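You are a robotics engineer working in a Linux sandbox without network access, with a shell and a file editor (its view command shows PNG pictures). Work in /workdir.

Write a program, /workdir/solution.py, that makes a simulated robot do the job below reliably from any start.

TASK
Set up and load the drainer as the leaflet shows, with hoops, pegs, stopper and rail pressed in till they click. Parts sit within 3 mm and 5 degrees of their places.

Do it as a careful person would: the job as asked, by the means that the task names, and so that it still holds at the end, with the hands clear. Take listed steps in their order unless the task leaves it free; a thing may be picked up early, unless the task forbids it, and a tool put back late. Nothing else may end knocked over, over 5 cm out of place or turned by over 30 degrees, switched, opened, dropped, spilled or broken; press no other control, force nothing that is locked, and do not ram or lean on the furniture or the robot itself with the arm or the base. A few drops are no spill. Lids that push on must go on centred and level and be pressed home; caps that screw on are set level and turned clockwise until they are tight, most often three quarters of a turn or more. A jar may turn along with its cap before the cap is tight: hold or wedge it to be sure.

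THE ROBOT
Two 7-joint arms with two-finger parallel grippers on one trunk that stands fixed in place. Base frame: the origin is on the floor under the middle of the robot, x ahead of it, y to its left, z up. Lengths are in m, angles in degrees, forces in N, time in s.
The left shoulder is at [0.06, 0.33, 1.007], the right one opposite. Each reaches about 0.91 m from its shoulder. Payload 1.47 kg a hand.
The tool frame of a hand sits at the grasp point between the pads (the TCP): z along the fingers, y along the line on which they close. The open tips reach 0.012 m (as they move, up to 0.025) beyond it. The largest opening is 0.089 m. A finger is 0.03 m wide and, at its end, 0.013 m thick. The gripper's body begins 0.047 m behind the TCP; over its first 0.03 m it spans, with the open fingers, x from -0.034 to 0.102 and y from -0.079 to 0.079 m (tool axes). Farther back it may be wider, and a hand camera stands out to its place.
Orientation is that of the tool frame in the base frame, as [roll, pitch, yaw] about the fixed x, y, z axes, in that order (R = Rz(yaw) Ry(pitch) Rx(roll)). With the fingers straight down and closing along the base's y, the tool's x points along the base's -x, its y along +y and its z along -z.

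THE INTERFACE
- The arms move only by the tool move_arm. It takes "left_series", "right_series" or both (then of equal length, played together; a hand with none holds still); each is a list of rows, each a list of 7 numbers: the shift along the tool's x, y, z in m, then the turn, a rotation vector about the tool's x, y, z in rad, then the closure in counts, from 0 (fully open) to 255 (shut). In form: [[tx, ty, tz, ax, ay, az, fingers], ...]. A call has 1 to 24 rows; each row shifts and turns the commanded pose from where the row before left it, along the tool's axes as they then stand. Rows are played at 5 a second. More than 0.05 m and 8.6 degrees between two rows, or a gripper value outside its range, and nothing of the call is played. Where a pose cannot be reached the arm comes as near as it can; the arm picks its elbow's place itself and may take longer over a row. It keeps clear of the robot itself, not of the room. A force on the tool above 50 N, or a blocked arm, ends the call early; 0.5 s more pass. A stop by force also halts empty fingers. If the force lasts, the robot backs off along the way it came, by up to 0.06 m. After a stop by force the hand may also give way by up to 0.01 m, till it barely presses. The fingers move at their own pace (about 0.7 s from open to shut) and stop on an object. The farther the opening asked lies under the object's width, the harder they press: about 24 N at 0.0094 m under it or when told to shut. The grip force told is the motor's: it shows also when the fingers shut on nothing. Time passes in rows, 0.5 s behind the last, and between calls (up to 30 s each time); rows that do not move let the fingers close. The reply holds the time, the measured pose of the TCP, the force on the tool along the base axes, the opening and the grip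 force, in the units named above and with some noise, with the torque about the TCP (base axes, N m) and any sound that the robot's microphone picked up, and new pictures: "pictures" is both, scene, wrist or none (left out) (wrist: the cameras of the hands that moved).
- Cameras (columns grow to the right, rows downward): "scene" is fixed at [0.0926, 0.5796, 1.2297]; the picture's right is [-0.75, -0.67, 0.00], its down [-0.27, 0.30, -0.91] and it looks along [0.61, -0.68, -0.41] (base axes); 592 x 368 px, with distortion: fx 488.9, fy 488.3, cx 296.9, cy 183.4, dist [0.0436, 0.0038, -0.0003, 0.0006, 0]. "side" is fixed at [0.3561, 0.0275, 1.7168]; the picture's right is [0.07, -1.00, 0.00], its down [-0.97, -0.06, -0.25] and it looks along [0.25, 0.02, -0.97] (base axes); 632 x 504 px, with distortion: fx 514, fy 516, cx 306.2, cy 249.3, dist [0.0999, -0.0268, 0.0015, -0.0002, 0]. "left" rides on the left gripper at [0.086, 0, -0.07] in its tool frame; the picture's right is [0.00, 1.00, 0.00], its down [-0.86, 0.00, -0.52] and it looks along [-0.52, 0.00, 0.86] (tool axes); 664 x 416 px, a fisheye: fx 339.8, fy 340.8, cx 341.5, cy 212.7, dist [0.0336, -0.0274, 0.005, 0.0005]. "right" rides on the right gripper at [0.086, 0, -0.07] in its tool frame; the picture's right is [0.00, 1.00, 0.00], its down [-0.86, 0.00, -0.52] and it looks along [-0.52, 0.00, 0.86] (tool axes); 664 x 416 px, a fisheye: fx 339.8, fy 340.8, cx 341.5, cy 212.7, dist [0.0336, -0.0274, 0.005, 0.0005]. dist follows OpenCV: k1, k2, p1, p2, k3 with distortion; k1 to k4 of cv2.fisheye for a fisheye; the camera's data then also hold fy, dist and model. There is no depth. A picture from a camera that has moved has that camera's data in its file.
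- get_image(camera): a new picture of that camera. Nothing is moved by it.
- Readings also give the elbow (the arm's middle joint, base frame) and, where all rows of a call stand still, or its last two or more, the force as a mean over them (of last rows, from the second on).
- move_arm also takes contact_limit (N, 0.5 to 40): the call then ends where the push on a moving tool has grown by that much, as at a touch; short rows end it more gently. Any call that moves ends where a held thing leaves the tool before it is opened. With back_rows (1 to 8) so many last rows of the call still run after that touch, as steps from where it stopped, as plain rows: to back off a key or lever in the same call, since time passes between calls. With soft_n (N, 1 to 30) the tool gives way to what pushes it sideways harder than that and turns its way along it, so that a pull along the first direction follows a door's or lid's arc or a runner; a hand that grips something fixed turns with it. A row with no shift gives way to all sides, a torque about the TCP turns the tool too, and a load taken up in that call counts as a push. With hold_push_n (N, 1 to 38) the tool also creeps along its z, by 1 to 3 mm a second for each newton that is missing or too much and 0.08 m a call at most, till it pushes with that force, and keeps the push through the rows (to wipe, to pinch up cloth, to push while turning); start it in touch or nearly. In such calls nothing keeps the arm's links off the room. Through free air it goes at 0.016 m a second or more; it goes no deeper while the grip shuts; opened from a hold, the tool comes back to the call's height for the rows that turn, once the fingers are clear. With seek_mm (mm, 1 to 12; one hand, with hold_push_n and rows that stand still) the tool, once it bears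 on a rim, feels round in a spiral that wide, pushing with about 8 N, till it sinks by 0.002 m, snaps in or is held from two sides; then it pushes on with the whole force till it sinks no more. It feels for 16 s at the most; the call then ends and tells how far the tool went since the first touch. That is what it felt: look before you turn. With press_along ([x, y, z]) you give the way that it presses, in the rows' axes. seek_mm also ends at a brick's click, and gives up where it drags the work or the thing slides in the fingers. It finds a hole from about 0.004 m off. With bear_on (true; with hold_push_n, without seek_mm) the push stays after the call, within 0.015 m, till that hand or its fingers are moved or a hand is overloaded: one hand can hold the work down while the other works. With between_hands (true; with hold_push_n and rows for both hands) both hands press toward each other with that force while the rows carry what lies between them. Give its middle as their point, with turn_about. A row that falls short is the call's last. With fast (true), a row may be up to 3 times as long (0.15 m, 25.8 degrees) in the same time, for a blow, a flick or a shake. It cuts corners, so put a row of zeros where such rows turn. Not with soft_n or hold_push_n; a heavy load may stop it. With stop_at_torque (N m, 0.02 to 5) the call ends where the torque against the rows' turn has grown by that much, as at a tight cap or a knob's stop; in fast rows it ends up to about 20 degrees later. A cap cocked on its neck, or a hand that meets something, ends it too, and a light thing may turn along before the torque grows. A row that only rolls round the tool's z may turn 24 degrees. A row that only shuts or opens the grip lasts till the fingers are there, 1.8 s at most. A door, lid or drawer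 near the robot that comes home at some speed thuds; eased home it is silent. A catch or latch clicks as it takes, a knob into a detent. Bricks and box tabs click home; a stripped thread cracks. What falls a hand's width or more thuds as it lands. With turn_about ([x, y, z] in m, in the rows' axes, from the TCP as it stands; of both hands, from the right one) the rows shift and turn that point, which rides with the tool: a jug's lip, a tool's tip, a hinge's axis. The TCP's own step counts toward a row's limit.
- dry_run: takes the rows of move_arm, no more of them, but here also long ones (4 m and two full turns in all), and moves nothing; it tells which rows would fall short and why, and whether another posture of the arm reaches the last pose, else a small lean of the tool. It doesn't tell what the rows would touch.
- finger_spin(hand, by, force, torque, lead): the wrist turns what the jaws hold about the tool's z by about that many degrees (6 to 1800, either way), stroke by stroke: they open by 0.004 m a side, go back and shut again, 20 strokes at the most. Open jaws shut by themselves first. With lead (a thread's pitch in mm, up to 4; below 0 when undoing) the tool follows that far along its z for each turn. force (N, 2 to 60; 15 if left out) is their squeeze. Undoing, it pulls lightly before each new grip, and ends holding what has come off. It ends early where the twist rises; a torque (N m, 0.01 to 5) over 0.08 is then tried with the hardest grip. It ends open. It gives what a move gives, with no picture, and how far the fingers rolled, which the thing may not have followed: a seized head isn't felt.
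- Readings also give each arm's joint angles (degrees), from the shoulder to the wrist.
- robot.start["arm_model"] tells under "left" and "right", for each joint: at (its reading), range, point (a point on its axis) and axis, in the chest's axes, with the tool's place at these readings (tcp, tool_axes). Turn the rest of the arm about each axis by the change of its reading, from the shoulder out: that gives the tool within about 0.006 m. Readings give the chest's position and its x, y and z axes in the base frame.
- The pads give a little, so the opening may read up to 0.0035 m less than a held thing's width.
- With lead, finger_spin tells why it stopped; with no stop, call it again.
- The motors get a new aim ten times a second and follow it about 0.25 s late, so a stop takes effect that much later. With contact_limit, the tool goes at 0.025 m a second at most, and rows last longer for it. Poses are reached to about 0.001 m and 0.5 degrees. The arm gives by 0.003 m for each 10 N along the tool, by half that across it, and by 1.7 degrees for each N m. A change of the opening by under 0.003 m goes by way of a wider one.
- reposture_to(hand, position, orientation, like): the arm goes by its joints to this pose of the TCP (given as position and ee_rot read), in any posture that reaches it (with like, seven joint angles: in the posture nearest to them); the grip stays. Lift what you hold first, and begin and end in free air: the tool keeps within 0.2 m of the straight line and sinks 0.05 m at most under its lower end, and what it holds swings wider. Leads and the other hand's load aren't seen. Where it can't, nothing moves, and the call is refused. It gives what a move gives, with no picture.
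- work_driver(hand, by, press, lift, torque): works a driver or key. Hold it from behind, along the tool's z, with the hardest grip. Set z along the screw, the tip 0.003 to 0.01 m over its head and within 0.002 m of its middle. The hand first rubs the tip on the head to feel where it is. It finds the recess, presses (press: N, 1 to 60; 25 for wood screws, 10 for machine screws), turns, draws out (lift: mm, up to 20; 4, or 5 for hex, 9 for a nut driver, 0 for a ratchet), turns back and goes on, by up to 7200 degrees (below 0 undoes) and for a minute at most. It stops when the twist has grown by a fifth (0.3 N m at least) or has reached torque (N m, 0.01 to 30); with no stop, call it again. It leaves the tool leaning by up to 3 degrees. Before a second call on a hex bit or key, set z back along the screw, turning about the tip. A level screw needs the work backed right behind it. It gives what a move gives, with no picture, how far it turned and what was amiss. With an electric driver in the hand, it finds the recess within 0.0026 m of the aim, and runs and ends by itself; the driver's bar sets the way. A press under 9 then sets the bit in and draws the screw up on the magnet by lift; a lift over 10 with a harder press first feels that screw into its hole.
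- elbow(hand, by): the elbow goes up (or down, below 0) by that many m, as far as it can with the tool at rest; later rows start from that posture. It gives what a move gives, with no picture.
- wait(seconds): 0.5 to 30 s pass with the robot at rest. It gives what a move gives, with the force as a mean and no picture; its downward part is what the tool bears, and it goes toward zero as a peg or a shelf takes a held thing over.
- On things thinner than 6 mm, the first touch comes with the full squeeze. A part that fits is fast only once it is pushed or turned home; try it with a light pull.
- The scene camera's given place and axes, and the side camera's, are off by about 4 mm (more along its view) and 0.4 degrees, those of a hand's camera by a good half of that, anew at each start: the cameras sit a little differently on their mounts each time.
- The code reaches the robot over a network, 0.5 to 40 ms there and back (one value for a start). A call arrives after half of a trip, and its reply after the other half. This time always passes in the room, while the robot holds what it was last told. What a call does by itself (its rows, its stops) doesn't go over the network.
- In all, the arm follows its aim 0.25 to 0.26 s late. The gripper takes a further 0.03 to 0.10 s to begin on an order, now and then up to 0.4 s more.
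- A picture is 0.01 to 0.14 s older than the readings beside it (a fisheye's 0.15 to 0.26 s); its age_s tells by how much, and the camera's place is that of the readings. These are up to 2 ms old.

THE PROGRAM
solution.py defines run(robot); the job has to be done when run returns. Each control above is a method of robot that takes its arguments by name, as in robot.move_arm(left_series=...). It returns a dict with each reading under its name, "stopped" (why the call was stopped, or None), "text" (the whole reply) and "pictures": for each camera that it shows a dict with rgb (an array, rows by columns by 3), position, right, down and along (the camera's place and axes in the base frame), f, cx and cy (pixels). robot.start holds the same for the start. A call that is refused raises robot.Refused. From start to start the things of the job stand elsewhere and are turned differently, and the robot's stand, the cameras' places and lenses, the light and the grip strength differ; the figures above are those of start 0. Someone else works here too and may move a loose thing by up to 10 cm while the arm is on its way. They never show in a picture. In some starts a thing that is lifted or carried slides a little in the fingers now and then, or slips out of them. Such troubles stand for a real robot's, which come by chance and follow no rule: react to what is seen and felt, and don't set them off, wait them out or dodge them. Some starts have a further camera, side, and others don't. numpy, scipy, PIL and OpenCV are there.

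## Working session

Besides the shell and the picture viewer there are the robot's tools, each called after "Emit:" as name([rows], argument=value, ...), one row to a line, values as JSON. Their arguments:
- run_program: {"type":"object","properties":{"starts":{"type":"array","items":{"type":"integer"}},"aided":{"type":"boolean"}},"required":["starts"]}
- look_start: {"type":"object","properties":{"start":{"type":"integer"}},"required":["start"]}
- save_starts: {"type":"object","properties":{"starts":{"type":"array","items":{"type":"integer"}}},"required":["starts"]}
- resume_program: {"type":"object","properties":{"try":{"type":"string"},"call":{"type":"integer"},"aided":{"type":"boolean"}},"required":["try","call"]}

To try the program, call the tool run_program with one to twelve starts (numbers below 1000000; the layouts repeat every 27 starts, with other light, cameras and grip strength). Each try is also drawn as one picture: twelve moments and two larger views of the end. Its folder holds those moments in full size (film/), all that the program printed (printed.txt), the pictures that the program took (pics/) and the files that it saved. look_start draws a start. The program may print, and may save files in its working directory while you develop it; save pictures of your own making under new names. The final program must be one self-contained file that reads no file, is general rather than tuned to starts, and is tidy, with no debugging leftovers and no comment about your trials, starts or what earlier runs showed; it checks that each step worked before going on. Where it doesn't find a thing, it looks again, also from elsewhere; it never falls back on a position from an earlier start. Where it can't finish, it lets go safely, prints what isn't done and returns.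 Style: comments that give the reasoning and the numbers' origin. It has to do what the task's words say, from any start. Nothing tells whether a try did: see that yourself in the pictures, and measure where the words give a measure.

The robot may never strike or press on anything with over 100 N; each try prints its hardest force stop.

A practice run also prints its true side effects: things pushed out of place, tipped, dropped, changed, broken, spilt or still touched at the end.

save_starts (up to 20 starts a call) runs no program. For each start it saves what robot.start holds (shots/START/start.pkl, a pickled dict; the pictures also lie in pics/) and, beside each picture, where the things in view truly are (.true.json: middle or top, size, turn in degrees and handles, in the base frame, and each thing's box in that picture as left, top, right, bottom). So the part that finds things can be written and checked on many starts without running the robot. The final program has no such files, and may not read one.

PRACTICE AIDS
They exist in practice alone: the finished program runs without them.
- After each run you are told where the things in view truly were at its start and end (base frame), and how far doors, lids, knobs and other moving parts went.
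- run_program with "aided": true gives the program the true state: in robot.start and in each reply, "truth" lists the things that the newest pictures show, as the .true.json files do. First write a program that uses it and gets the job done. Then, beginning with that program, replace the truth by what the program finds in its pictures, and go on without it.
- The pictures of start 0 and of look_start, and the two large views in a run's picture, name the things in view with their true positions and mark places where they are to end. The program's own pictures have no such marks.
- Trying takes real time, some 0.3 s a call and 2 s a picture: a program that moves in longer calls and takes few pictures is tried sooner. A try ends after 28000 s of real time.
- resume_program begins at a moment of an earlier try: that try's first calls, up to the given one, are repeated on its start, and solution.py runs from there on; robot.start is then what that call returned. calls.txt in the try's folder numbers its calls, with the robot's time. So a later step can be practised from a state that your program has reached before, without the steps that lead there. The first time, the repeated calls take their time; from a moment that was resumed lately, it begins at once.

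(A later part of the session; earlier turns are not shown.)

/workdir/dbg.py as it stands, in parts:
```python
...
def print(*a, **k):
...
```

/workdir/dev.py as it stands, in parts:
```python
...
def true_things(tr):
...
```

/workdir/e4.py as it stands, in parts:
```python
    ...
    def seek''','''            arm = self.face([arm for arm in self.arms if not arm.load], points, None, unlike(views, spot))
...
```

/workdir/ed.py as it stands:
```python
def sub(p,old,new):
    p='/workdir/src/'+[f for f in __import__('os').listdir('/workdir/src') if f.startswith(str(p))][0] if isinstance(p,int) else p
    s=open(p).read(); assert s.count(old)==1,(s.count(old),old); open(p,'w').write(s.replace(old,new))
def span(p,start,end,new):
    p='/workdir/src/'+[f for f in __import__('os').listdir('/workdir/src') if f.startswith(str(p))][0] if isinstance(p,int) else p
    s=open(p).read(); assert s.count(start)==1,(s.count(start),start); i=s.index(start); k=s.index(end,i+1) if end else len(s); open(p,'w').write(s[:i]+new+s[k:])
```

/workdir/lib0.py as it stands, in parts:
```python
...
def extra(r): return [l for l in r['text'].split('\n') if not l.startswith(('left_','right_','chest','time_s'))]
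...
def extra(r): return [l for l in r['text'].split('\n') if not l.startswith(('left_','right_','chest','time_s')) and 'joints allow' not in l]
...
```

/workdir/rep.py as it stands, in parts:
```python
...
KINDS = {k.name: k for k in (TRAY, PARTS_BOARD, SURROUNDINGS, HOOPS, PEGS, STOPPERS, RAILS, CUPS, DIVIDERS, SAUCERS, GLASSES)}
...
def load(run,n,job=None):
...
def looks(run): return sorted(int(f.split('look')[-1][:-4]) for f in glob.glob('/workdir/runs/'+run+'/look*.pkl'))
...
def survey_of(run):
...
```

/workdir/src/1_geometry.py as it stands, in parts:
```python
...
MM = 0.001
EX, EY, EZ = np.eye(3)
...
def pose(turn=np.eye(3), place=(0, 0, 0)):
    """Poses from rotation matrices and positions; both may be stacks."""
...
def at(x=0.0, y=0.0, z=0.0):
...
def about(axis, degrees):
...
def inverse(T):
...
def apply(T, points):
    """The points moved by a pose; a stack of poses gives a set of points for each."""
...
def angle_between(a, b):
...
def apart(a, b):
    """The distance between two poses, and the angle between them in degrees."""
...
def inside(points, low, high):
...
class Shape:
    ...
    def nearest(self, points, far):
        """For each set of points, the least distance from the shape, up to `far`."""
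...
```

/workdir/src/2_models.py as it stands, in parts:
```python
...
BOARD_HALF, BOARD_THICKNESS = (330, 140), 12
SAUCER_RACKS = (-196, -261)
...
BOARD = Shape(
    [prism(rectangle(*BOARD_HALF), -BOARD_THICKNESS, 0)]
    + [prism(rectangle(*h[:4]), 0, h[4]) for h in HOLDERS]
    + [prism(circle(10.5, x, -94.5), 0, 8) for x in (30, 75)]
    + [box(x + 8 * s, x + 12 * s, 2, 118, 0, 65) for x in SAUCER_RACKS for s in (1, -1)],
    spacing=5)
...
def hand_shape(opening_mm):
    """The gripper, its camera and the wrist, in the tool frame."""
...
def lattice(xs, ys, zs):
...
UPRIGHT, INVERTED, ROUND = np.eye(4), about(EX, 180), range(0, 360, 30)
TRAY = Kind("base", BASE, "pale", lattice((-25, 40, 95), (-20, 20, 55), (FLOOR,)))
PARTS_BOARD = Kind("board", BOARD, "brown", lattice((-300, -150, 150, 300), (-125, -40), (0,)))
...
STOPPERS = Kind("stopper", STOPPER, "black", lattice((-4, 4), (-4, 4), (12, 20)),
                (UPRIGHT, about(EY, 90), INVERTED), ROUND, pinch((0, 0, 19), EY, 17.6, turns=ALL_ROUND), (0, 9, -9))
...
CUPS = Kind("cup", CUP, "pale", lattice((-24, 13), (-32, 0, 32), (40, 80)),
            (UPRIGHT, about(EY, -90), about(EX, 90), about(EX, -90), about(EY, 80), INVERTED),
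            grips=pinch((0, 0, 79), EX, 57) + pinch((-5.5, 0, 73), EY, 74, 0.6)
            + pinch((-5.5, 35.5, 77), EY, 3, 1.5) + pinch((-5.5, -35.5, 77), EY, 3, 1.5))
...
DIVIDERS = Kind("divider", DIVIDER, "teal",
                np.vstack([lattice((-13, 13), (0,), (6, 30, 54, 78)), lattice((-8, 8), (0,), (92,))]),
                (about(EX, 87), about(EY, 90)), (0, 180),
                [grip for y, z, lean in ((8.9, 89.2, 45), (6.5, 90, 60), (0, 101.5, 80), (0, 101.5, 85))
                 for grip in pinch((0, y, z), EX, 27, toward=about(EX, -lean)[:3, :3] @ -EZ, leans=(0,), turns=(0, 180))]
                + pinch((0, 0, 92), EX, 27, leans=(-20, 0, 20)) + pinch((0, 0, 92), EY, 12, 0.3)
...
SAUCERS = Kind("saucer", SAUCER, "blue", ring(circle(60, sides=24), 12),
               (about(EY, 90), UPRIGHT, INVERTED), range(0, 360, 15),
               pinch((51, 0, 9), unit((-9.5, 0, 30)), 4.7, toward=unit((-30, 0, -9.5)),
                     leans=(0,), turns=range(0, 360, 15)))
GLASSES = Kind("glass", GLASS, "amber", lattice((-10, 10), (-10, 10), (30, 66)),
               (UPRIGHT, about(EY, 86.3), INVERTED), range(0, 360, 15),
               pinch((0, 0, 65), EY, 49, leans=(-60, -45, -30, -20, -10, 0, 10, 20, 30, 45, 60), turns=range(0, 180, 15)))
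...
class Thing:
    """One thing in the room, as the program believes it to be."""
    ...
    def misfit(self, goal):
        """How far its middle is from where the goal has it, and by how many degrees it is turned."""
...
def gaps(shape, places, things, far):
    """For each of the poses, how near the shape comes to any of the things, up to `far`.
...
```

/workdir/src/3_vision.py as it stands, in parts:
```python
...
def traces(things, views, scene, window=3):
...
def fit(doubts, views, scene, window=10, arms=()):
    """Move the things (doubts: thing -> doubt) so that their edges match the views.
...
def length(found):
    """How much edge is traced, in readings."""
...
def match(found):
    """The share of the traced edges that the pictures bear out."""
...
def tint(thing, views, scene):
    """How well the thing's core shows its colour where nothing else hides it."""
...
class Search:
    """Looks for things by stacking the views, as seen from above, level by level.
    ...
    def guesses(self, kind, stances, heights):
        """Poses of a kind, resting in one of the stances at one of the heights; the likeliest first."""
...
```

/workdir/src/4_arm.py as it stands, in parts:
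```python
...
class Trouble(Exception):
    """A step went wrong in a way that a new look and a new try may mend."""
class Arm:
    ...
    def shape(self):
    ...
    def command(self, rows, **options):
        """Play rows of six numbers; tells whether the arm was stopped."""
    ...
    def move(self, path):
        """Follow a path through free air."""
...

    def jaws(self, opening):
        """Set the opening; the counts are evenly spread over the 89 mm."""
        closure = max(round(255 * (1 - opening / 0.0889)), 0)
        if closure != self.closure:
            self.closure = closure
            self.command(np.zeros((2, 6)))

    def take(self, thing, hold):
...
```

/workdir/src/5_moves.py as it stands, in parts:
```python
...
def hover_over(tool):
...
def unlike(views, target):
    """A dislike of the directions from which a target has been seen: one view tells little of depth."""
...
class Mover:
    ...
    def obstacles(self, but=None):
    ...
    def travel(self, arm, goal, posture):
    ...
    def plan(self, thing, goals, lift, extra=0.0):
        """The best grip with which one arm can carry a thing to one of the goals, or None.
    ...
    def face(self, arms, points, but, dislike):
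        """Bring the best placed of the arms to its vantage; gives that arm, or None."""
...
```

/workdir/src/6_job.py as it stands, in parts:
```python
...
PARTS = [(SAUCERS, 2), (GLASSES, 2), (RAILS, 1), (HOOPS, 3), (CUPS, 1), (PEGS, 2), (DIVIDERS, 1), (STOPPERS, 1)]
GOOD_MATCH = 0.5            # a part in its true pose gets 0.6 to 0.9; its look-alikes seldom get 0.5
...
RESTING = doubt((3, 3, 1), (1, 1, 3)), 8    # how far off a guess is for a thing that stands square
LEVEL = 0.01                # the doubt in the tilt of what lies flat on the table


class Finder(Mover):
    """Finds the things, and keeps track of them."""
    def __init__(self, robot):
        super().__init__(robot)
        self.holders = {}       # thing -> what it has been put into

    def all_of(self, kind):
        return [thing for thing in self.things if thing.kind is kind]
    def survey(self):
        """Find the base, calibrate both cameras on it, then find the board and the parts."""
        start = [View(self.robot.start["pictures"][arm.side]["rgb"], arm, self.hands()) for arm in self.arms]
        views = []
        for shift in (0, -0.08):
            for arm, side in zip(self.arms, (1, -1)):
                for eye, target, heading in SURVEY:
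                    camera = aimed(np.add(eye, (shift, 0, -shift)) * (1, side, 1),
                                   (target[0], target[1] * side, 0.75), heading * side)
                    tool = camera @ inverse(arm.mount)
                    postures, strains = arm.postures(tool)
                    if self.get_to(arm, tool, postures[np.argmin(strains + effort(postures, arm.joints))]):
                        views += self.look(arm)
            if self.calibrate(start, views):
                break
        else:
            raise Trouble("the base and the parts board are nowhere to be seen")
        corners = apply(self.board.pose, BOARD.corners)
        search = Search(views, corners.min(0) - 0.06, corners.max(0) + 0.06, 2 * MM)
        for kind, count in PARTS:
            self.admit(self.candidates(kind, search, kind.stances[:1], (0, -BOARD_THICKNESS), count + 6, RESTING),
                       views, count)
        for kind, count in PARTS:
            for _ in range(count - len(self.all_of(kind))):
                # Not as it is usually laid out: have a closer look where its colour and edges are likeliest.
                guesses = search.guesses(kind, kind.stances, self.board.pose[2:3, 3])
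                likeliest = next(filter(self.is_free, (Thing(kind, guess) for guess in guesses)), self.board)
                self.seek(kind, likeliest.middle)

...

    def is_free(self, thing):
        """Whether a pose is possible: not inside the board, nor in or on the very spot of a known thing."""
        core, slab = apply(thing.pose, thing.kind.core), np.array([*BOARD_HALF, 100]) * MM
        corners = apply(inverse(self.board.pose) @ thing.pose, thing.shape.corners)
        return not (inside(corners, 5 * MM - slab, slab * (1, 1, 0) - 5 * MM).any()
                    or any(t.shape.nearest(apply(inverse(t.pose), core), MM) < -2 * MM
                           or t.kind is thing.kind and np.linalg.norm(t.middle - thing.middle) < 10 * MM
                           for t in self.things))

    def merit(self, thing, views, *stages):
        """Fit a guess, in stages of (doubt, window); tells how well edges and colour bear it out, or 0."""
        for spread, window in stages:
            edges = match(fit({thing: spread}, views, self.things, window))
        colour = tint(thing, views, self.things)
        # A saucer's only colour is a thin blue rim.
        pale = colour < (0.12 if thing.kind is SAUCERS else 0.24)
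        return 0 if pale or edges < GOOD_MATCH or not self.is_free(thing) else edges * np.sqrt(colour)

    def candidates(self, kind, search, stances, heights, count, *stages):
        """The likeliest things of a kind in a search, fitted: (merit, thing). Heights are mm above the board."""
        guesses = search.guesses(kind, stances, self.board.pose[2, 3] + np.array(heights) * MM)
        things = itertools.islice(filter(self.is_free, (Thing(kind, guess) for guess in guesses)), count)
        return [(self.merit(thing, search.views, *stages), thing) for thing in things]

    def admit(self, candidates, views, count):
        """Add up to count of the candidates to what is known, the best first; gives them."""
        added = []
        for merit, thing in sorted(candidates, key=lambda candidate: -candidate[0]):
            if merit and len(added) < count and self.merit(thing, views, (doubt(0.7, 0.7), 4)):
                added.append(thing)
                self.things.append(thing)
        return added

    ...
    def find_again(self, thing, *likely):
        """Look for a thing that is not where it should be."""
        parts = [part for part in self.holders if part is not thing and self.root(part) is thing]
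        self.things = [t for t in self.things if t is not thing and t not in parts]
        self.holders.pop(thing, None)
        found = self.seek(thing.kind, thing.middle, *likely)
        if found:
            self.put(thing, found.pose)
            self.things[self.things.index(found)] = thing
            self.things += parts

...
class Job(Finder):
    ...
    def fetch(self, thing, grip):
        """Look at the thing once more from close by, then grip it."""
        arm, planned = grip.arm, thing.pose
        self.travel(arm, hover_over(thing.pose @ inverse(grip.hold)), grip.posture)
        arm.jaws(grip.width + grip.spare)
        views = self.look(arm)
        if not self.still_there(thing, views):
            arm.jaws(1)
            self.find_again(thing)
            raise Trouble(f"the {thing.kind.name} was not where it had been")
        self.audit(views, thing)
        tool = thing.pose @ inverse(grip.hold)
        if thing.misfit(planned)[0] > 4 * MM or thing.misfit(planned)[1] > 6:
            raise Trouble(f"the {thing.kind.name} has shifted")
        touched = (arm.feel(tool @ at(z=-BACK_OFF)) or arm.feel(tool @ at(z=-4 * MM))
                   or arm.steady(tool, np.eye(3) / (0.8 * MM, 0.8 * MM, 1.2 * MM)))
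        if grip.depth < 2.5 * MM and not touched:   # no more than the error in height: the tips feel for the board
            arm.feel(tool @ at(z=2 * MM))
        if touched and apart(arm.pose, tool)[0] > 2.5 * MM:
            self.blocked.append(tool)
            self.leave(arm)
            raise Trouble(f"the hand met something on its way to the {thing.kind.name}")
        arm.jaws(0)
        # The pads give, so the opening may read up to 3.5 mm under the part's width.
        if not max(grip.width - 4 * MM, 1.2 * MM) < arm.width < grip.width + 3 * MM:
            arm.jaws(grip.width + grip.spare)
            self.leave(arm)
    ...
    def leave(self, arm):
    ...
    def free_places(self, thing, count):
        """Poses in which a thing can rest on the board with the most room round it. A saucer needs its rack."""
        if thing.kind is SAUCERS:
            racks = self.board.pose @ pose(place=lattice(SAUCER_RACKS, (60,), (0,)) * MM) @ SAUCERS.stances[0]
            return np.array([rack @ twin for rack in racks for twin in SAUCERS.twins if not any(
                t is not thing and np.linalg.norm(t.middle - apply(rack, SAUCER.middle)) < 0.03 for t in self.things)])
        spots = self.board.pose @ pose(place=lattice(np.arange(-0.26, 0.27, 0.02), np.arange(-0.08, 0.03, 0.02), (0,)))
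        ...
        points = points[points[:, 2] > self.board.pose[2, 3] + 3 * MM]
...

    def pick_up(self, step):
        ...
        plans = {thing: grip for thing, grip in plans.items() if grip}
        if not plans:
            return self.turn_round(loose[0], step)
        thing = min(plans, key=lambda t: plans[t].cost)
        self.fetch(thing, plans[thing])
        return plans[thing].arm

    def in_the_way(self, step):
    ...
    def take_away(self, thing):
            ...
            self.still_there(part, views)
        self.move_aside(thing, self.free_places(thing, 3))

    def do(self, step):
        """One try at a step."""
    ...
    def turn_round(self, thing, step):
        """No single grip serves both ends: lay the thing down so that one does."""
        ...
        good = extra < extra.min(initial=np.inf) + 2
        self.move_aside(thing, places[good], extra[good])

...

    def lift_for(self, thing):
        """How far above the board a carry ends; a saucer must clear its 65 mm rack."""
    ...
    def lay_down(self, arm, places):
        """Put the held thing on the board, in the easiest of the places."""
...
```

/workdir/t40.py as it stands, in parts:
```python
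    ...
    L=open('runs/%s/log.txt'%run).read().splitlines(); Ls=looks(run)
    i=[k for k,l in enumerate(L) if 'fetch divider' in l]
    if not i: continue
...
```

View /workdir/v/a.png

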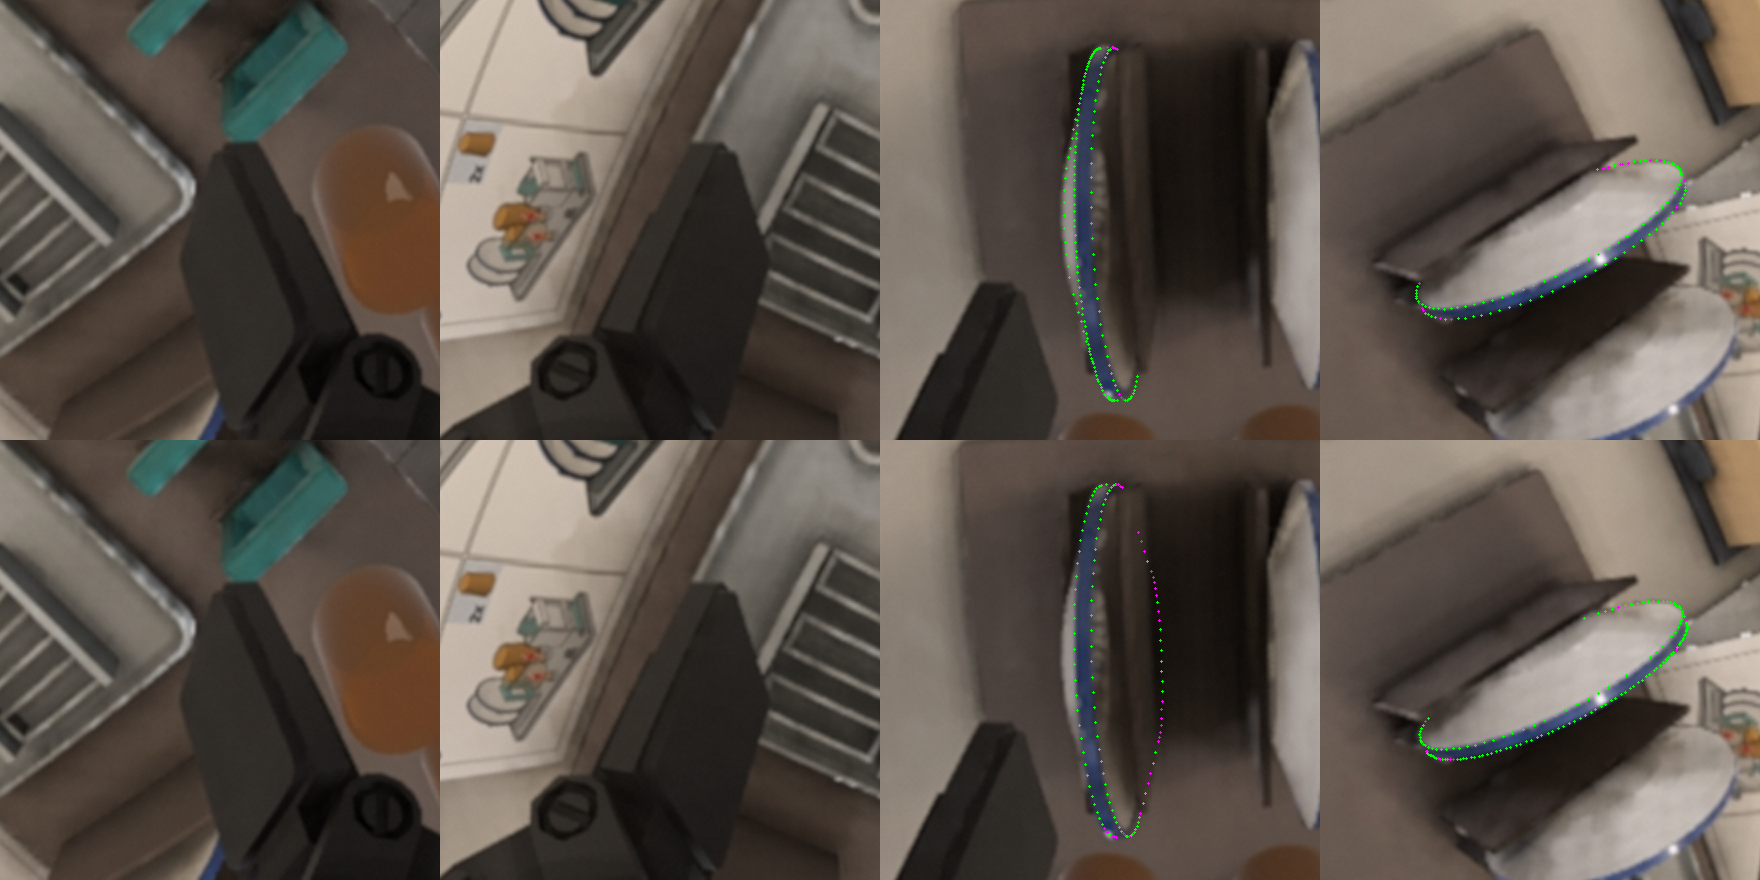

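```bash
cd /workdir && for d in runs/03[5-9]_* runs/04*; do [ -f $d/log.txt ] && echo "$d $(grep -m8 '   admit' $d/log.txt | sed 's/ \[[ 0-9.-]*\] err.*//; s/   admit //; s/  */ /g; s/ 0\. / 0 /g; s/ 0\. / 0 /g; s/ 0\.* *\]/]/; s/ 0//g' | tr '\n' ' ' | cut -c1-220)"; done
```

```text
runs/035_start10 saucer [0.41.4] glass [0.64.59] rail [0.54] hoop [0.66.63.61] cup [0.61] peg [0.67.66] divider [0.72] stopper [0.63] 
runs/035_start14 saucer [0.52.48] glass [0.68.58] rail [0.64] hoop [0.7.68.65] cup [0.71] peg [0.7.7] divider [0.75] stopper [0.7] 
runs/035_start17 saucer [0.48.44] glass [0.63.59] rail [0.62] hoop [0.7.68.65] cup [0.65] peg [0.68.67] divider [0.74] stopper [0.52] 
runs/035_start18 saucer [0.48.46] glass [0.62.6] rail [0.59] hoop [0.7.64.63] cup [0.64.48] peg [0.71.71] divider [0.76] stopper [0.65.37.31] 
runs/036_start12 saucer [0.47.43.35] glass [0.64.59] rail [0.69] hoop [0.71.65.65] cup [0.69] peg [0.69.68] divider [0.77] stopper [0.59] 
runs/036_start19 saucer [0.39.26] glass [0.63.56] rail [0.56] hoop [0.64.59.58] cup [0.54.37] peg [0.62.61] divider [0.61] stopper [0.56] 
runs/036_start22 saucer [0.38.25.24] glass [0.63.56] rail [0.59] hoop [0.64.59.59] cup [0.57] peg [0.67.64] divider [0.62] stopper [0.63] 
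runs/036_start9 saucer [0.55.54.35] glass [0.62.58] rail [0.72] hoop [0.71.66.63] cup [0.65] peg [0.71.66] divider [0.77] stopper [0.6] 
runs/037_start12 saucer [0.46.45.34] glass [0.65.6] rail [0.69] hoop [0.73.67.66] cup [0.69] peg [0.7.69] divider [0.81] stopper [0.59] 
runs/037_start2 saucer [0.51.5] glass [0.63.61] rail [0.66] hoop [0.72.66.62] cup [0.66] peg [0.71.69] divider [0.78] stopper [0.67.53.34] 
runs/037_start22 saucer [0.41.4.25] glass [0.63.57] rail [0.59] hoop [0.65.61.6] cup [0.57] peg [0.66.66] divider [0.66] stopper [0.65] 
runs/037_start5 saucer [0.45.4] glass [0.64.62] rail [0.61] hoop [0.7.7.69] cup [0.65] peg [0.67.66] divider [0.73] stopper [0.54] 
runs/037_start9 saucer [0.54.54] glass [0.61.59] rail [0.72] hoop [0.69.66.64] cup [0.64] peg [0.7.67] divider [0.81] stopper [0.61] 
runs/038_start12 saucer [0.47.47.35] glass [0.65.6] rail [0.69] hoop [0.73.66.66] cup [0.68] peg [0.73.69] divider [0.81] stopper [0.61] 
runs/038_start18 saucer [0.45] glass [0.61.59] rail [0.6] hoop [0.71.65.64] cup [0.64.48] peg [0.71.67] divider [0.79] stopper [0.65.37] 
runs/038_start2 saucer [0.51.51] glass [0.62.62] rail [0.65] hoop [0.72.66.64] cup [0.66] peg [0.73.71] divider [0.78] stopper [0.66.5] 
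runs/038_start9 saucer [0.56.53] glass [0.61.58] rail [0.73] hoop [0.7.64.63] cup [0.65.49] peg [0.72.72] divider [0.81] stopper [0.58] 
runs/039_start54 saucer [0.4.36.32] glass [0.64.58] rail [0.65] hoop [0.68.64.62] cup [0.66] peg [0.65.64] divider [0.76] stopper [0.65] 
runs/039_start56 saucer [0.47.45] glass [0.57.57] rail [0.63] hoop [0.74.64.63] cup [0.7] peg [0.68.65] divider [0.74] stopper [0.66.46] 
runs/039_start64 saucer [0.46.45] glass [0.64.56] rail [0.57] hoop [0.68.66.63] cup [0.64] peg [0.68.65] divider [0.76] stopper [0.65] 
runs/040_start0 saucer [0.48.46.37] glass [0.64.6] rail [0.71] hoop [0.75.69.67] cup [0.72] peg [0.74.69] divider [0.81] stopper [0.68] 
runs/040_start1 saucer [0.5.41] glass [0.56.55] rail [0.56] hoop [0.67.66.64] cup [0.64] peg [0.68.66] divider [0.83] stopper [0.63] 
runs/040_start3 saucer [0.49.44.44] glass [0.63.62] rail [0.67] hoop [0.71.64.61] cup [0.59] peg [0.66.66] divider [0.78] stopper [0.66.52.41] 
runs/040_start7 saucer [0.43.43] glass [0.65.58] rail [0.66] hoop [0.69.65.64] cup [0.59.44] peg [0.62.6] divider [0.73] stopper [0.62] 
runs/041_start58 saucer [0.42.39] glass [0.58.53] rail [0.64] hoop [0.7.68.68] cup [0.55] peg [0.71.64] divider [0.73] stopper [0.66] 
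runs/041_start60 saucer [0.47.47] glass [0.58.56] rail [0.7] hoop [0.71.65.63] cup [0] peg [0.66.65] divider [0.82] stopper [0.62] 
runs/041_start62 saucer [0.48.41] glass [0.67.63] rail [0.57] hoop [0.75.73.71] cup [0.66] peg [0.64.62] divider [0.72] stopper [0.63] 
runs/041_start67 saucer [0.44.4] glass [0.65.65] rail [0.56] hoop [0.74.71.68] cup [0.65.52] peg [0.66.64] divider [0.75] stopper [0.67] 
runs/041_start69 saucer [0.4] glass [0.59.56] rail [0.65] hoop [0.73.68.64] cup [0.65] peg [0.73.69] divider [0.74] stopper [0.65] 
runs/041_start77 saucer [0.47.41] glass [0.64.62] rail [0.61] hoop [0.71.69.66.56] cup [0.65] peg [0.71.65] divider [0.9] stopper [0.67] 
```

```bash
cd /workdir && export OMP_NUM_THREADS=1 OPENBLAS_NUM_THREADS=1; cat > t58.py <<'E'
from rep import *
for run in sys.argv[1:]:
    j,V=survey_of(run)
    L=looks(run); tr=sum((pickle.load(open('/workdir/runs/%s/look%03d.pkl'%(run,n),'rb'))['truth'] for n in L[:8]),[])
    S=[t for t in true_things(tr) if t.kind is SAUCERS]
    j.things=[t for t in j.things if t.kind in (TRAY,PARTS_BOARD)]
    corners = apply(j.board.pose, BOARD.corners)
    search = Search(V, corners.min(0) - 0.06, corners.max(0) + 0.06, 2 * MM)
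    G=search.guesses(SAUCERS,SAUCERS.stances[:1],j.board.pose[2,3]+np.array([0,-12])*MM)
    for g in G[:12]:
        t=Thing(SAUCERS,g); s=min(S,key=lambda s:np.linalg.norm(s.middle-t.middle))
        print(run,(t.middle*1e3).round(),((t.middle-s.middle)*1e3).round(),round(angle_between(t.pose[:3,2],s.pose[:3,2])),j.is_free(t),'%.2f'%j.merit(t,V,RESTING),((t.middle-s.middle)*1e3).round())
E
timeout 250 python3 t58.py 041_start69 038_start18
```

```text
041_start69 [ 678. -328.  800.] [ -38. -569.  -13.] 10 True 0.00 [ -40. -568.  -12.]
041_start69 [ 666. -328.  800.] [ -50. -569.  -13.] 10 True 0.00 [ -52. -570.  -13.]
041_start69 [ 694. -324.  800.] [ -22. -565.  -13.] 10 True 0.00 [ -18. -563.  -12.]
041_start69 [ 632. -338.  800.] [ -84. -579.  -13.] 1 True 0.00 [ -84. -575.  -15.]
041_start69 [ 660. -330.  812.] [ -56. -571.   -1.] 10 True 0.00 [ -60. -573.    0.]
041_start69 [ 648. -336.  812.] [ -68. -577.   -1.] 5 True 0.00 [ -71. -577.   -0.]
041_start69 [ 618. -328.  812.] [ -98. -569.   -1.] 10 True 0.00 [ -96. -568.   -1.]
041_start69 [716. 240. 812.] [ 0. -1. -1.] 1 True 0.40 [-0. -1.  1.]
041_start69 [714. 306. 812.] [-2.  0. -1.] 1 True 0.44 [-1.  0.  1.]
041_start69 [ 582. -326.  800.] [-134. -567.  -13.] 10 True 0.00 [-139. -564.  -13.]
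041_start69 [ 586. -328.  812.] [-130. -569.   -1.] 10 True 0.00 [-131. -568.    0.]
041_start69 [702. 308. 800.] [-14.   2. -13.] 5 False 0.00 [-10.   3. -11.]
038_start18 [ 644. -330.  800.] [ -72. -571.  -13.] 10 True 0.00 [ -74. -569.  -13.]
038_start18 [ 668. -330.  800.] [ -48. -571.  -13.] 10 True 0.00 [ -48. -573.  -13.]
038_start18 [ 694. -326.  800.] [ -22. -567.  -13.] 10 True 0.00 [ -18. -564.  -12.]
038_start18 [ 658. -332.  812.] [ -58. -573.   -1.] 10 True 0.00 [ -60. -574.   -1.]
038_start18 [ 646. -336.  812.] [ -70. -577.   -1.] 5 True 0.00 [ -73. -578.   -1.]
038_start18 [716. 240. 812.] [ 0. -1. -1.] 1 True 0.45 [-0. -1.  0.]
038_start18 [ 632. -330.  812.] [ -84. -571.   -1.] 10 True 0.00 [ -87. -574.   -1.]
038_start18 [ 614. -332.  812.] [-102. -573.   -1.] 10 True 0.00 [-100. -572.   -1.]
038_start18 [716. 304. 812.] [ 0. -2. -1.] 1 True 0.48 [-1.  0.  1.]
038_start18 [ 604. -332.  812.] [-112. -573.   -1.] 10 True 0.00 [-113. -572.   -1.]
038_start18 [ 586. -330.  800.] [-130. -571.  -13.] 10 True 0.00 [-129. -571.  -12.]
038_start18 [708. 228. 800.] [ -8. -13. -13.] 179 False 0.00 [ -1. -10.  -9.]
```

```bash
cd /workdir && export OMP_NUM_THREADS=1 OPENBLAS_NUM_THREADS=1; cat > t59.py <<'E'
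from rep import *
for arg in sys.argv[1:]:
    run,kind=arg.split(':'); kind=KINDS[kind]
    j,V=survey_of(run)
    L=looks(run); tr=sum((pickle.load(open('/workdir/runs/%s/look%03d.pkl'%(run,n),'rb'))['truth'] for n in L[:8]),[])
    S=[t for t in true_things(tr) if t.kind is kind]
    order=[TRAY,PARTS_BOARD]+[k for k,_ in PARTS]
    j.things=[t for t in j.things if t.kind in order[:order.index(kind)]]
    corners = apply(j.board.pose, BOARD.corners)
    search = Search(V, corners.min(0) - 0.06, corners.max(0) + 0.06, 2 * MM)
    G=search.guesses(kind,kind.stances[:1],j.board.pose[2,3]+np.array([0,-12])*MM)
    for i,g in enumerate(G[:14]):
        t=Thing(kind,g); s=min(S,key=lambda s:np.linalg.norm(s.middle-t.middle)); free=j.is_free(t); m=j.merit(t,V,RESTING) if free else 0
        F=traces([t],V,j.things)
        if m or np.linalg.norm(s.middle-t.middle)<0.01: print(run,i,(t.middle*1e3).round(),((t.middle-s.middle)*1e3).round(),round(t.misfit(s.pose)[1]),free,'%.2f match %.2f tint %.2f n %.0f'%(m,match(F),tint(t,V,j.things),length(F)))
    if kind is CUPS:
        for P in (S[0].pose,S[0].pose@at(x=-0.011)@about(EZ,180)):
            t=Thing(kind,P); print('   direct %.2f'%j.merit(t,V,RESTING),t.misfit(S[0].pose),S[0].t.get('tilt'))
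E
(timeout 250 python3 t59.py 041_start67:cup 038_start18:cup 041_start60:cup > o1.txt &); timeout 250 python3 t59.py 040_start3:stopper 038_start2:stopper 041_start77:hoop; sleep 8; cat o1.txt
```

```text
040_start3 0 [ 604. -193.  764.] [ 0. -0. -0.] 0 True 0.66 match 0.84 tint 0.62 n 23
040_start3 13 [664. 302. 765.] [ 60. 495.   1.] 0 True 0.41 match 0.57 tint 0.50 n 5
038_start2 0 [635. 203. 764.] [ 0.  0. -0.] 0 True 0.66 match 0.84 tint 0.61 n 24
038_start2 8 [766. 243. 764.] [131.  40.   0.] 0 True 0.50 match 0.76 tint 0.43 n 3
041_start77 0 [561.   5. 791.] [-0.  0. -0.] 1 True 0.71 match 0.80 tint 0.78 n 62
041_start77 1 [561. -85. 791.] [-0. -0.  0.] 0 True 0.66 match 0.74 tint 0.81 n 82
041_start77 2 [561. -40. 791.] [-0. -0.  0.] 1 True 0.69 match 0.79 tint 0.75 n 65
041_start77 6 [ 560. -403.  792.] [  -1. -318.    1.] 13 True 0.56 match 0.57 tint 0.96 n 11
```

```bash
cd /workdir && sleep 20; cat o1.txt
```

```text
041_start67 0 [ 690. -387.  796.] [-0.  0.  0.] 0 True 0.65 match 0.81 tint 0.65 n 107
041_start67 1 [ 688. -398.  795.] [ -2. -11.  -1.] 180 True 0.52 match 0.62 tint 0.71 n 105
   direct 0.65 (np.float64(0.0006952346678825875), np.float64(0.4497898118032812)) 0
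   direct 0.53 (np.float64(0.011621834770264187), np.float64(179.69601544588267)) 0
038_start18 0 [ 671. -201.  795.] [-0. -1. -1.] 0 True 0.64 match 0.80 tint 0.66 n 162
038_start18 1 [ 682. -200.  795.] [11.  0. -1.] 180 True 0.48 match 0.59 tint 0.66 n 161
   direct 0.64 (np.float64(0.0010593533118623735), np.float64(0.08679223089779013)) 0
   direct 0.48 (np.float64(0.011057638470153014), np.float64(179.93241090151813)) 0
041_start60 1 [ 813. -280.  797.] [2. 5. 4.] 175 True 0.00 match 0.34 tint 0.76 n 108
   direct 0.00 (np.float64(0.00353529971128042), np.float64(3.2485531481429106)) 14
   direct 0.00 (np.float64(0.011732636540849745), np.float64(175.33791175658092)) 14
```

```bash
cd /workdir && export OMP_NUM_THREADS=1 OPENBLAS_NUM_THREADS=1; cat > e3.py <<'E'
from ed import *
sub(6,'''        self.holders = {}       # thing -> what it has been put into
''','''        self.holders = {}       # thing -> what it has been put into
        self.hints = collections.defaultdict(list)      # kind -> poses that every search tries as well
''')
sub(6,'''        corners = apply(self.board.pose, BOARD.corners)
        search = Search(views, corners''','''        self.hints[SAUCERS] = [rack @ turn for rack in self.racks() for turn in (UPRIGHT, SAUCER_TURNED)]
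        corners = apply(self.board.pose, BOARD.corners)
        search = Search(views, corners''')
sub(6,'''LEVEL = 0.01                # the doubt in the tilt of what lies flat on the table
''','''LEVEL = 0.01                # the doubt in the tilt of what lies flat on the table
SAUCER_TURNED = at(z=14 * MM) @ about(EX, 180)
CUP_TURNED = at(x=-11 * MM) @ about(EZ, 180)    # its body is then in the same place
''')
span(6,'''    def is_free(self, thing):''','''    def merit(''','''    def racks(self):
        """The poses of a saucer that stands in one of the board's racks."""
        return self.board.pose @ pose(place=lattice(SAUCER_RACKS, (60,), (0,)) * MM) @ SAUCERS.stances[0]

    def is_free(self, thing):
        """Whether a pose is possible: not inside the board, nor in or on the very spot of a known thing."""
        core, slab = thing.kind.core, np.array([*BOARD_HALF, 100]) * MM
        if thing.kind is SAUCERS:   # turned round about its rim it looks much the same, but its foot is in the rack's wall
            core = np.vstack([core, lattice((0,), (0,), range(14)) * MM])
        corners = apply(inverse(self.board.pose) @ thing.pose, thing.shape.corners)
        return not (inside(corners, 5 * MM - slab, slab * (1, 1, 0) - 5 * MM).any()
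                    or any(t.shape.nearest(apply(inverse(t.pose) @ thing.pose, core), MM) < -1.4 * MM
                           or t.kind is thing.kind and np.linalg.norm(t.middle - thing.middle) < 10 * MM
                           for t in self.things))

''')
span(6,'''        for spread, window in stages:
            edges = match''','''    def admit(''','''        for spread, window in stages:
            found = fit({thing: spread}, views, self.things, window)
        colour = tint(thing, views, self.things)
        pale = colour < (0.12 if thing.kind is SAUCERS else 0.24)       # a saucer's only colour is a thin blue rim
        faint = match(found) * length(found) < GOOD_MATCH * (length(found) + 2)     # two readings fit anywhere
        return 0 if pale or faint or not self.is_free(thing) else match(found) * np.sqrt(colour)

    def candidates(self, kind, search, stances, heights, count, *stages):
        """The likeliest things of a kind in a search, fitted: (merit, thing). Heights are mm above the board."""
        guesses = self.hints[kind] + search.guesses(kind, stances, self.board.pose[2, 3] + np.array(heights) * MM)
        things = itertools.islice(filter(self.is_free, (Thing(kind, guess) for guess in guesses)), count + len(self.hints[kind]))
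        found = [(self.merit(thing, search.views, *stages), thing) for thing in things]
        turned = [Thing(kind, thing.pose @ CUP_TURNED) for merit, thing in found if merit and kind is CUPS]
        return found + [(self.merit(thing, search.views, *stages), thing) for thing in turned]

''')
sub(6,'''        found = self.seek(thing.kind, thing.middle, *likely)
''','''        self.hints[thing.kind].append(thing.pose)
        found = self.seek(thing.kind, thing.middle, *likely)
        self.hints[thing.kind].pop()
''')
sub(6,'''            racks = self.board.pose @ pose(place=lattice(SAUCER_RACKS, (60,), (0,)) * MM) @ SAUCERS.stances[0]
            return np.array([rack @ twin for rack in racks for''','''            return np.array([rack @ twin for rack in self.racks() for''')
span(6,'''        if touched and apart(arm.pose, tool)[0] > 2.5 * MM:''','''        self.holders.pop(thing, None)
        arm.take(''','''        hindered = touched and apart(arm.pose, tool)[0] > 2.5 * MM
        if hindered:
            self.blocked.append(tool)
        else:
            arm.jaws(0)
        # The pads give, so the opening may read up to 3.5 mm under the part's width.
        if hindered or not max(grip.width - 4 * MM, 1.2 * MM) < arm.width < grip.width + 3 * MM:
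            arm.jaws(grip.width + grip.spare)
            self.leave(arm)
            if thing not in self.holders:
                self.find_again(thing)
            raise Trouble(f"the hand {'met something on its way to' if hindered else 'did not close well on'} the {thing.kind.name}")
''')
sub(6,'''        if not plans:
            return self.turn_round(loose[0], step)
        thing = min(plans, key=lambda t: plans[t].cost)
        self.fetch(thing, plans[thing])
        return plans[thing].arm
''','''        if plans:
            thing = min(plans, key=lambda t: plans[t].cost)
            self.fetch(thing, plans[thing])
            return plans[thing].arm
        if not self.turn_round(loose[0], step):
            self.make_room(loose[0])
        return None
''')
sub(6,'''        self.move_aside(thing, self.free_places(thing, 3))

    def do(''','''        if not self.move_aside(thing, self.free_places(thing, 3)):
            self.make_room(thing)

    def do(''')
span(6,'''        self.move_aside(thing, places[good], extra[good])''','''    def lift_for(''','''        return self.move_aside(thing, places[good], extra[good])

    def move_aside(self, thing, places, extra=0.0):
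        """Carry a thing to one of the places; tells whether a grip for that was within reach."""
        grip = len(places) and self.plan(thing, places, self.lift_for(thing), extra)
        if grip:
            self.fetch(thing, grip)
            self.lay_down(grip.arm, places)
        return bool(grip)

    def make_room(self, thing):
        """No grip reaches a thing. Move its nearest loose neighbour away; failing that, make sure of how it lies."""
        if thing.kind.round:        # its grips are tried at other angles next time
            thing.pose = thing.pose @ about(EZ, 11)
        near = {t: gaps(t.shape, t.pose[None], [thing], 0.1)[0] for t in self.things
                if t.kind in (CUPS, DIVIDERS, STOPPERS, GLASSES) and t is not thing and t not in self.holders}
        near = sorted((t for t in near if near[t] < 0.1), key=near.get)
        if not any(self.move_aside(t, self.free_places(t, 3)) for t in near) and thing not in self.holders:
            self.find_again(thing)
        raise Trouble(f"no grip on the {thing.kind.name} was within reach")

''')
E
python3 e3.py && python3 mk.py && cat > t60.py <<'E'
from rep import *
for run in sys.argv[1:]:
    j,V=survey_of(run)
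    L=looks(run); tr=sum((pickle.load(open('/workdir/runs/%s/look%03d.pkl'%(run,n),'rb'))['truth'] or [] for n in L[:8]),[])
    S=true_things(tr)
    j.things=[t for t in j.things if t.kind in (TRAY,PARTS_BOARD)]
    j.hints[SAUCERS] = [rack @ turn for rack in j.racks() for turn in (UPRIGHT, SAUCER_TURNED)]
    corners = apply(j.board.pose, BOARD.corners)
    search = Search(V, corners.min(0) - 0.06, corners.max(0) + 0.06, 2 * MM); out=[]; t0=time.time()
    for kind,count in PARTS:
        C=j.candidates(kind, search, kind.stances[:1], (0, -BOARD_THICKNESS), count + 6, RESTING); A=j.admit(C,V,count)
        def e(t): return min(np.linalg.norm(s.middle-t.middle) for s in S if s.kind is kind)*1e3
        out.append('%s %s|%s'%(kind.name[:3],' '.join('%.1f'%e(t) for t in A)+'?'*(count-len(A)),' '.join('%.2f'%m for m,t in C if m and e(t)>4)))
    print(run,*out,'%.0fs'%(time.time()-t0),flush=True)
E
(timeout 550 python3 t60.py 041_start69 038_start18 041_start60 040_start3 038_start2 041_start77 036_start19 > o1.txt &); timeout 550 python3 t60.py 036_start22 041_start67 041_start58 039_start54 040_start0 037_start12 040_start7; sleep 10; cat o1.txt
```

```text
036_start22 sau 0.9 0.7| gla 0.3 0.5| rai 0.9| hoo 0.5 0.3 0.3| cup 1.5|0.42 peg 0.9 1.0| div 0.9| sto 1.0| 25s
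041_start67 sau 1.8 1.7| gla 0.8 1.5| rai 1.5| hoo 0.4 0.2 0.6| cup 0.7|0.52 0.53 peg 0.4 0.3| div 1.5| sto 0.2| 23s
041_start58 sau 1.6 2.7| gla 0.2 0.7| rai 0.4| hoo 0.7 0.7 0.6| cup 0.7|0.43 peg 1.0 1.2| div 0.6| sto 0.9| 21s
039_start54 sau 0.8 0.9| gla 0.2 0.7| rai 0.7| hoo 0.2 0.4 0.4| cup 1.3|0.47 peg 0.6 0.7| div 1.4| sto 0.3| 22s
040_start0 sau 0.7 0.8| gla 0.6 0.3| rai 0.5| hoo 0.5 0.2 0.2| cup 1.7|0.50 peg 0.9 1.0| div 1.7| sto 0.6| 22s
037_start12 sau 0.8 1.1| gla 0.4 0.9| rai 0.5| hoo 0.3 0.3 0.2| cup 1.1|0.48 peg 0.9 1.0| div 1.6| sto 0.5| 22s
040_start7 sau 1.1 1.0| gla 0.4 0.6| rai 0.3| hoo 0.4 0.6 0.5| cup 1.0|0.44 0.44 peg 0.6 0.5| div 1.9| sto 0.5| 22s
041_start69 sau 0.9 1.2| gla 0.2 0.8| rai 0.2| hoo 0.2 0.3 0.2| cup 0.8|0.50 peg 0.8 0.7| div 1.3| sto 0.4| 25s
038_start18 sau 1.1 0.9| gla 0.3 0.7| rai 0.3| hoo 0.6 0.3 0.5| cup 1.1|0.48 0.48 peg 0.4 0.5| div 2.1| sto 0.2| 25s
041_start60 sau 0.8 0.6| gla 0.5 0.6| rai 0.5| hoo 0.9 0.7 0.6| cup ?| peg 0.3 0.5| div 1.4| sto 0.5| 21s
040_start3 sau 1.2 1.4| gla 0.7 0.5| rai 0.4| hoo 0.8 0.3 0.7| cup 1.2|0.41 peg 0.3 0.1| div 1.5| sto 0.3| 22s
038_start2 sau 0.8 0.9| gla 0.3 0.6| rai 0.4| hoo 0.2 0.1 0.3| cup 0.8|0.46 peg 0.3 0.4| div 1.6| sto 0.4| 23s
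041_start77 sau 1.6 1.7| gla 1.5 0.8| rai 1.0| hoo 0.2 0.3 0.3| cup 0.8|0.48 peg 0.4 0.3| div 1.1| sto 0.4| 22s
036_start19 sau 1.6 1.1| gla 0.6 0.7| rai 0.2| hoo 0.7 0.6 0.8| cup 1.1|0.37 0.38 peg 0.3 0.2| div 1.1| sto 0.7| 21s
```

```bash
cd /workdir && cat > e4.py <<'E'
from ed import *
sub(4,'''    def jaws(self, opening):
        """Set the opening; the counts are evenly spread over the 89 mm."""
        closure = max(round(255 * (1 - opening / 0.0889)), 0)
        if closure != self.closure:
            self.closure = closure
            self.command(np.zeros((2, 6)))
''','''    def jaws(self, opening, on_the_way=False):
        """Set the opening, or let the fingers narrow to it during the next move."""
        closure = max(round(255 * (1 - opening / 0.0889)), 0)   # the counts are evenly spread over the 89 mm
        if on_the_way:
            self.closure = max(closure, self.closure)
        elif closure != self.closure:
            self.closure = closure
            self.command(np.zeros((2, 6)))
''')
sub(6,'''        self.travel(arm, hover_over(thing.pose @ inverse(grip.hold)), grip.posture)
''','''        arm.jaws(grip.width + grip.spare, on_the_way=True)
        self.travel(arm, hover_over(thing.pose @ inverse(grip.hold)), grip.posture)
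''')
sub(6,'''            arm.jaws(1)
''','')
sub(6,'''        views = []
        for _ in range(count):
            arm = self.face([arm for arm in self.arms if not arm.load], points, None, unlike(views, spot))
''','''        views, free = [], [arm for arm in self.arms if not arm.load]
        for _ in range(count):
            for arm in free:        # open fingers hide less
                if gaps(hand_shape(89), arm.pose[None], self.obstacles(), 0.02)[0] >= 0.02:
                    arm.jaws(1)
            arm = self.face(free, points, None, unlike(views, spot))
''')
E
python3 e4.py; python3 mk.py; for d in runs/039* runs/04*; do echo "$d"; grep -h "aim divider\|sink divider\|fetch divider" -A0 $d/log.txt | grep -v "^--" | sed 's/  */ /g' | cut -c1-90 | paste -sd' ' | sed 's/fetch divider/\n  /g'; done
```

```text
runs/039_start54
 
   right cost 2.1 w27+12 z[-0.27 0.62 -0.74] x[ 0.33 -0.66 -0.67]  aim divider True [-0.5 0.4 79.9]  sink divider [ 1.3 0.4 66.6]
runs/039_start56
 
   right cost 2.2 w27+12 z[ 0.02 -0.04 -1. ] x[-0.05 1. -0.04]  aim divider True [-0.5 -0.3 80.1]  sink divider [ 0.1 0.7 66.3]
runs/039_start64
 
   right cost 2.2 w27+12 z[ 0.33 -0.58 -0.74] x[-0.35 0.66 -0.67]  aim divider True [-0.1 -0.6 80.8]  sink divider [ 0.1 -0.6 65.8]
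runs/040_start0
 
   right cost 2.1 w27+12 z[-0.27 0.62 -0.74] x[ 0.32 -0.66 -0.67]  aim divider True [-0.5 0.2 79.8]  sink divider [-0.7 0.2 65.1]
runs/040_start1
 
   right cost 4.2 w27+12 z[-0.03 0.02 -1. ] x[ 1. -0.07 -0.03]  aim divider True [-0.3 1.1 79.7]  
   right cost 2.5 w27+12 z[-0.03 0.02 -1. ] x[ 0.87 -0.5 -0.04]  aim divider True [ 0.7 -1.1 79.4]  sink divider [ 0.3 -0.5 67. ]
runs/040_start3
 
   right cost 2.6 w27+12 z[-0.24 0.63 -0.74] x[-0.27 0.69 0.68]  aim divider True [ 0.2 -0. 80.4]  sink divider [-0.3 -0.8 65.2]
runs/040_start7
 
   right cost 2.6 w27+12 z[-0.4 0.22 -0.89] x[ 0.8 -0.4 -0.46]  aim divider True [ 0.4 0.6 79.9]  
   left cost 2.3 w27+12 z[ 0. -0.67 -0.74] x[ 0. -0.74 0.67]  aim divider True [-0.1 -0.1 79.4]  sink divider [ 0.6 0.2 66.3]
runs/041_start58
 
   right cost 8.8 w37+12 z[ 0.07 0.12 -0.99] x[-0.56 -0.82 -0.14]  
   right cost 2.4 w27+12 z[ 0. 0.67 -0.74] x[0. 0.74 0.67]  aim divider True [ 0.8 0.6 85.5]  sink divider [ 0.8 0.4 74.2]  
   right cost 2.4 w27+12 z[ 0.01 0.67 -0.74] x[-0. 0.74 0.67]  aim divider True [ 1.2 0.1 85.9]  sink divider [ 0.8 0.9 65.2]
runs/041_start60
 
   right cost 2.7 w27+12 z[ 0.1 0.08 -0.99] x[-0.81 -0.57 -0.13]  aim divider True [ 1.1 -0.1 85.8]  sink divider [-0.7 0.9 66.1]
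runs/041_start62

runs/041_start67
 
   right cost 7.1 w37+12 z[ 0.06 0.02 -1. ] x[0.96 0.28 0.06]  
   right cost 2.5 w27+12 z[-0.03 -0.02 -1. ] x[ 0.87 0.5 -0.03]  aim divider True [ 0.5 0.1 84.9]  sink divider [ 0.7 -1. 66.6]
runs/041_start69
 
   right cost 6.9 w37+12 z[ 0. 0.01 -1. ] x[-0.85 -0.53 -0.01]  aim divider True [-0.2 -0.1 85.4]  sink divider [ 0.4 0.6 75.7]  
   right cost 2.3 w27+12 z[ 0. 0.67 -0.74] x[-0. 0.74 0.67]  aim divider True [-0.1 0.2 85. ]  sink divider [ 0.1 1.3 75. ]  
   right cost 2.3 w27+12 z[ 0. 0.67 -0.74] x[-0. 0.74 0.67]  aim divider True [ 0.3 -0.1 85.1]  sink divider [-0.6 0.7 65.3]
runs/041_start77
```

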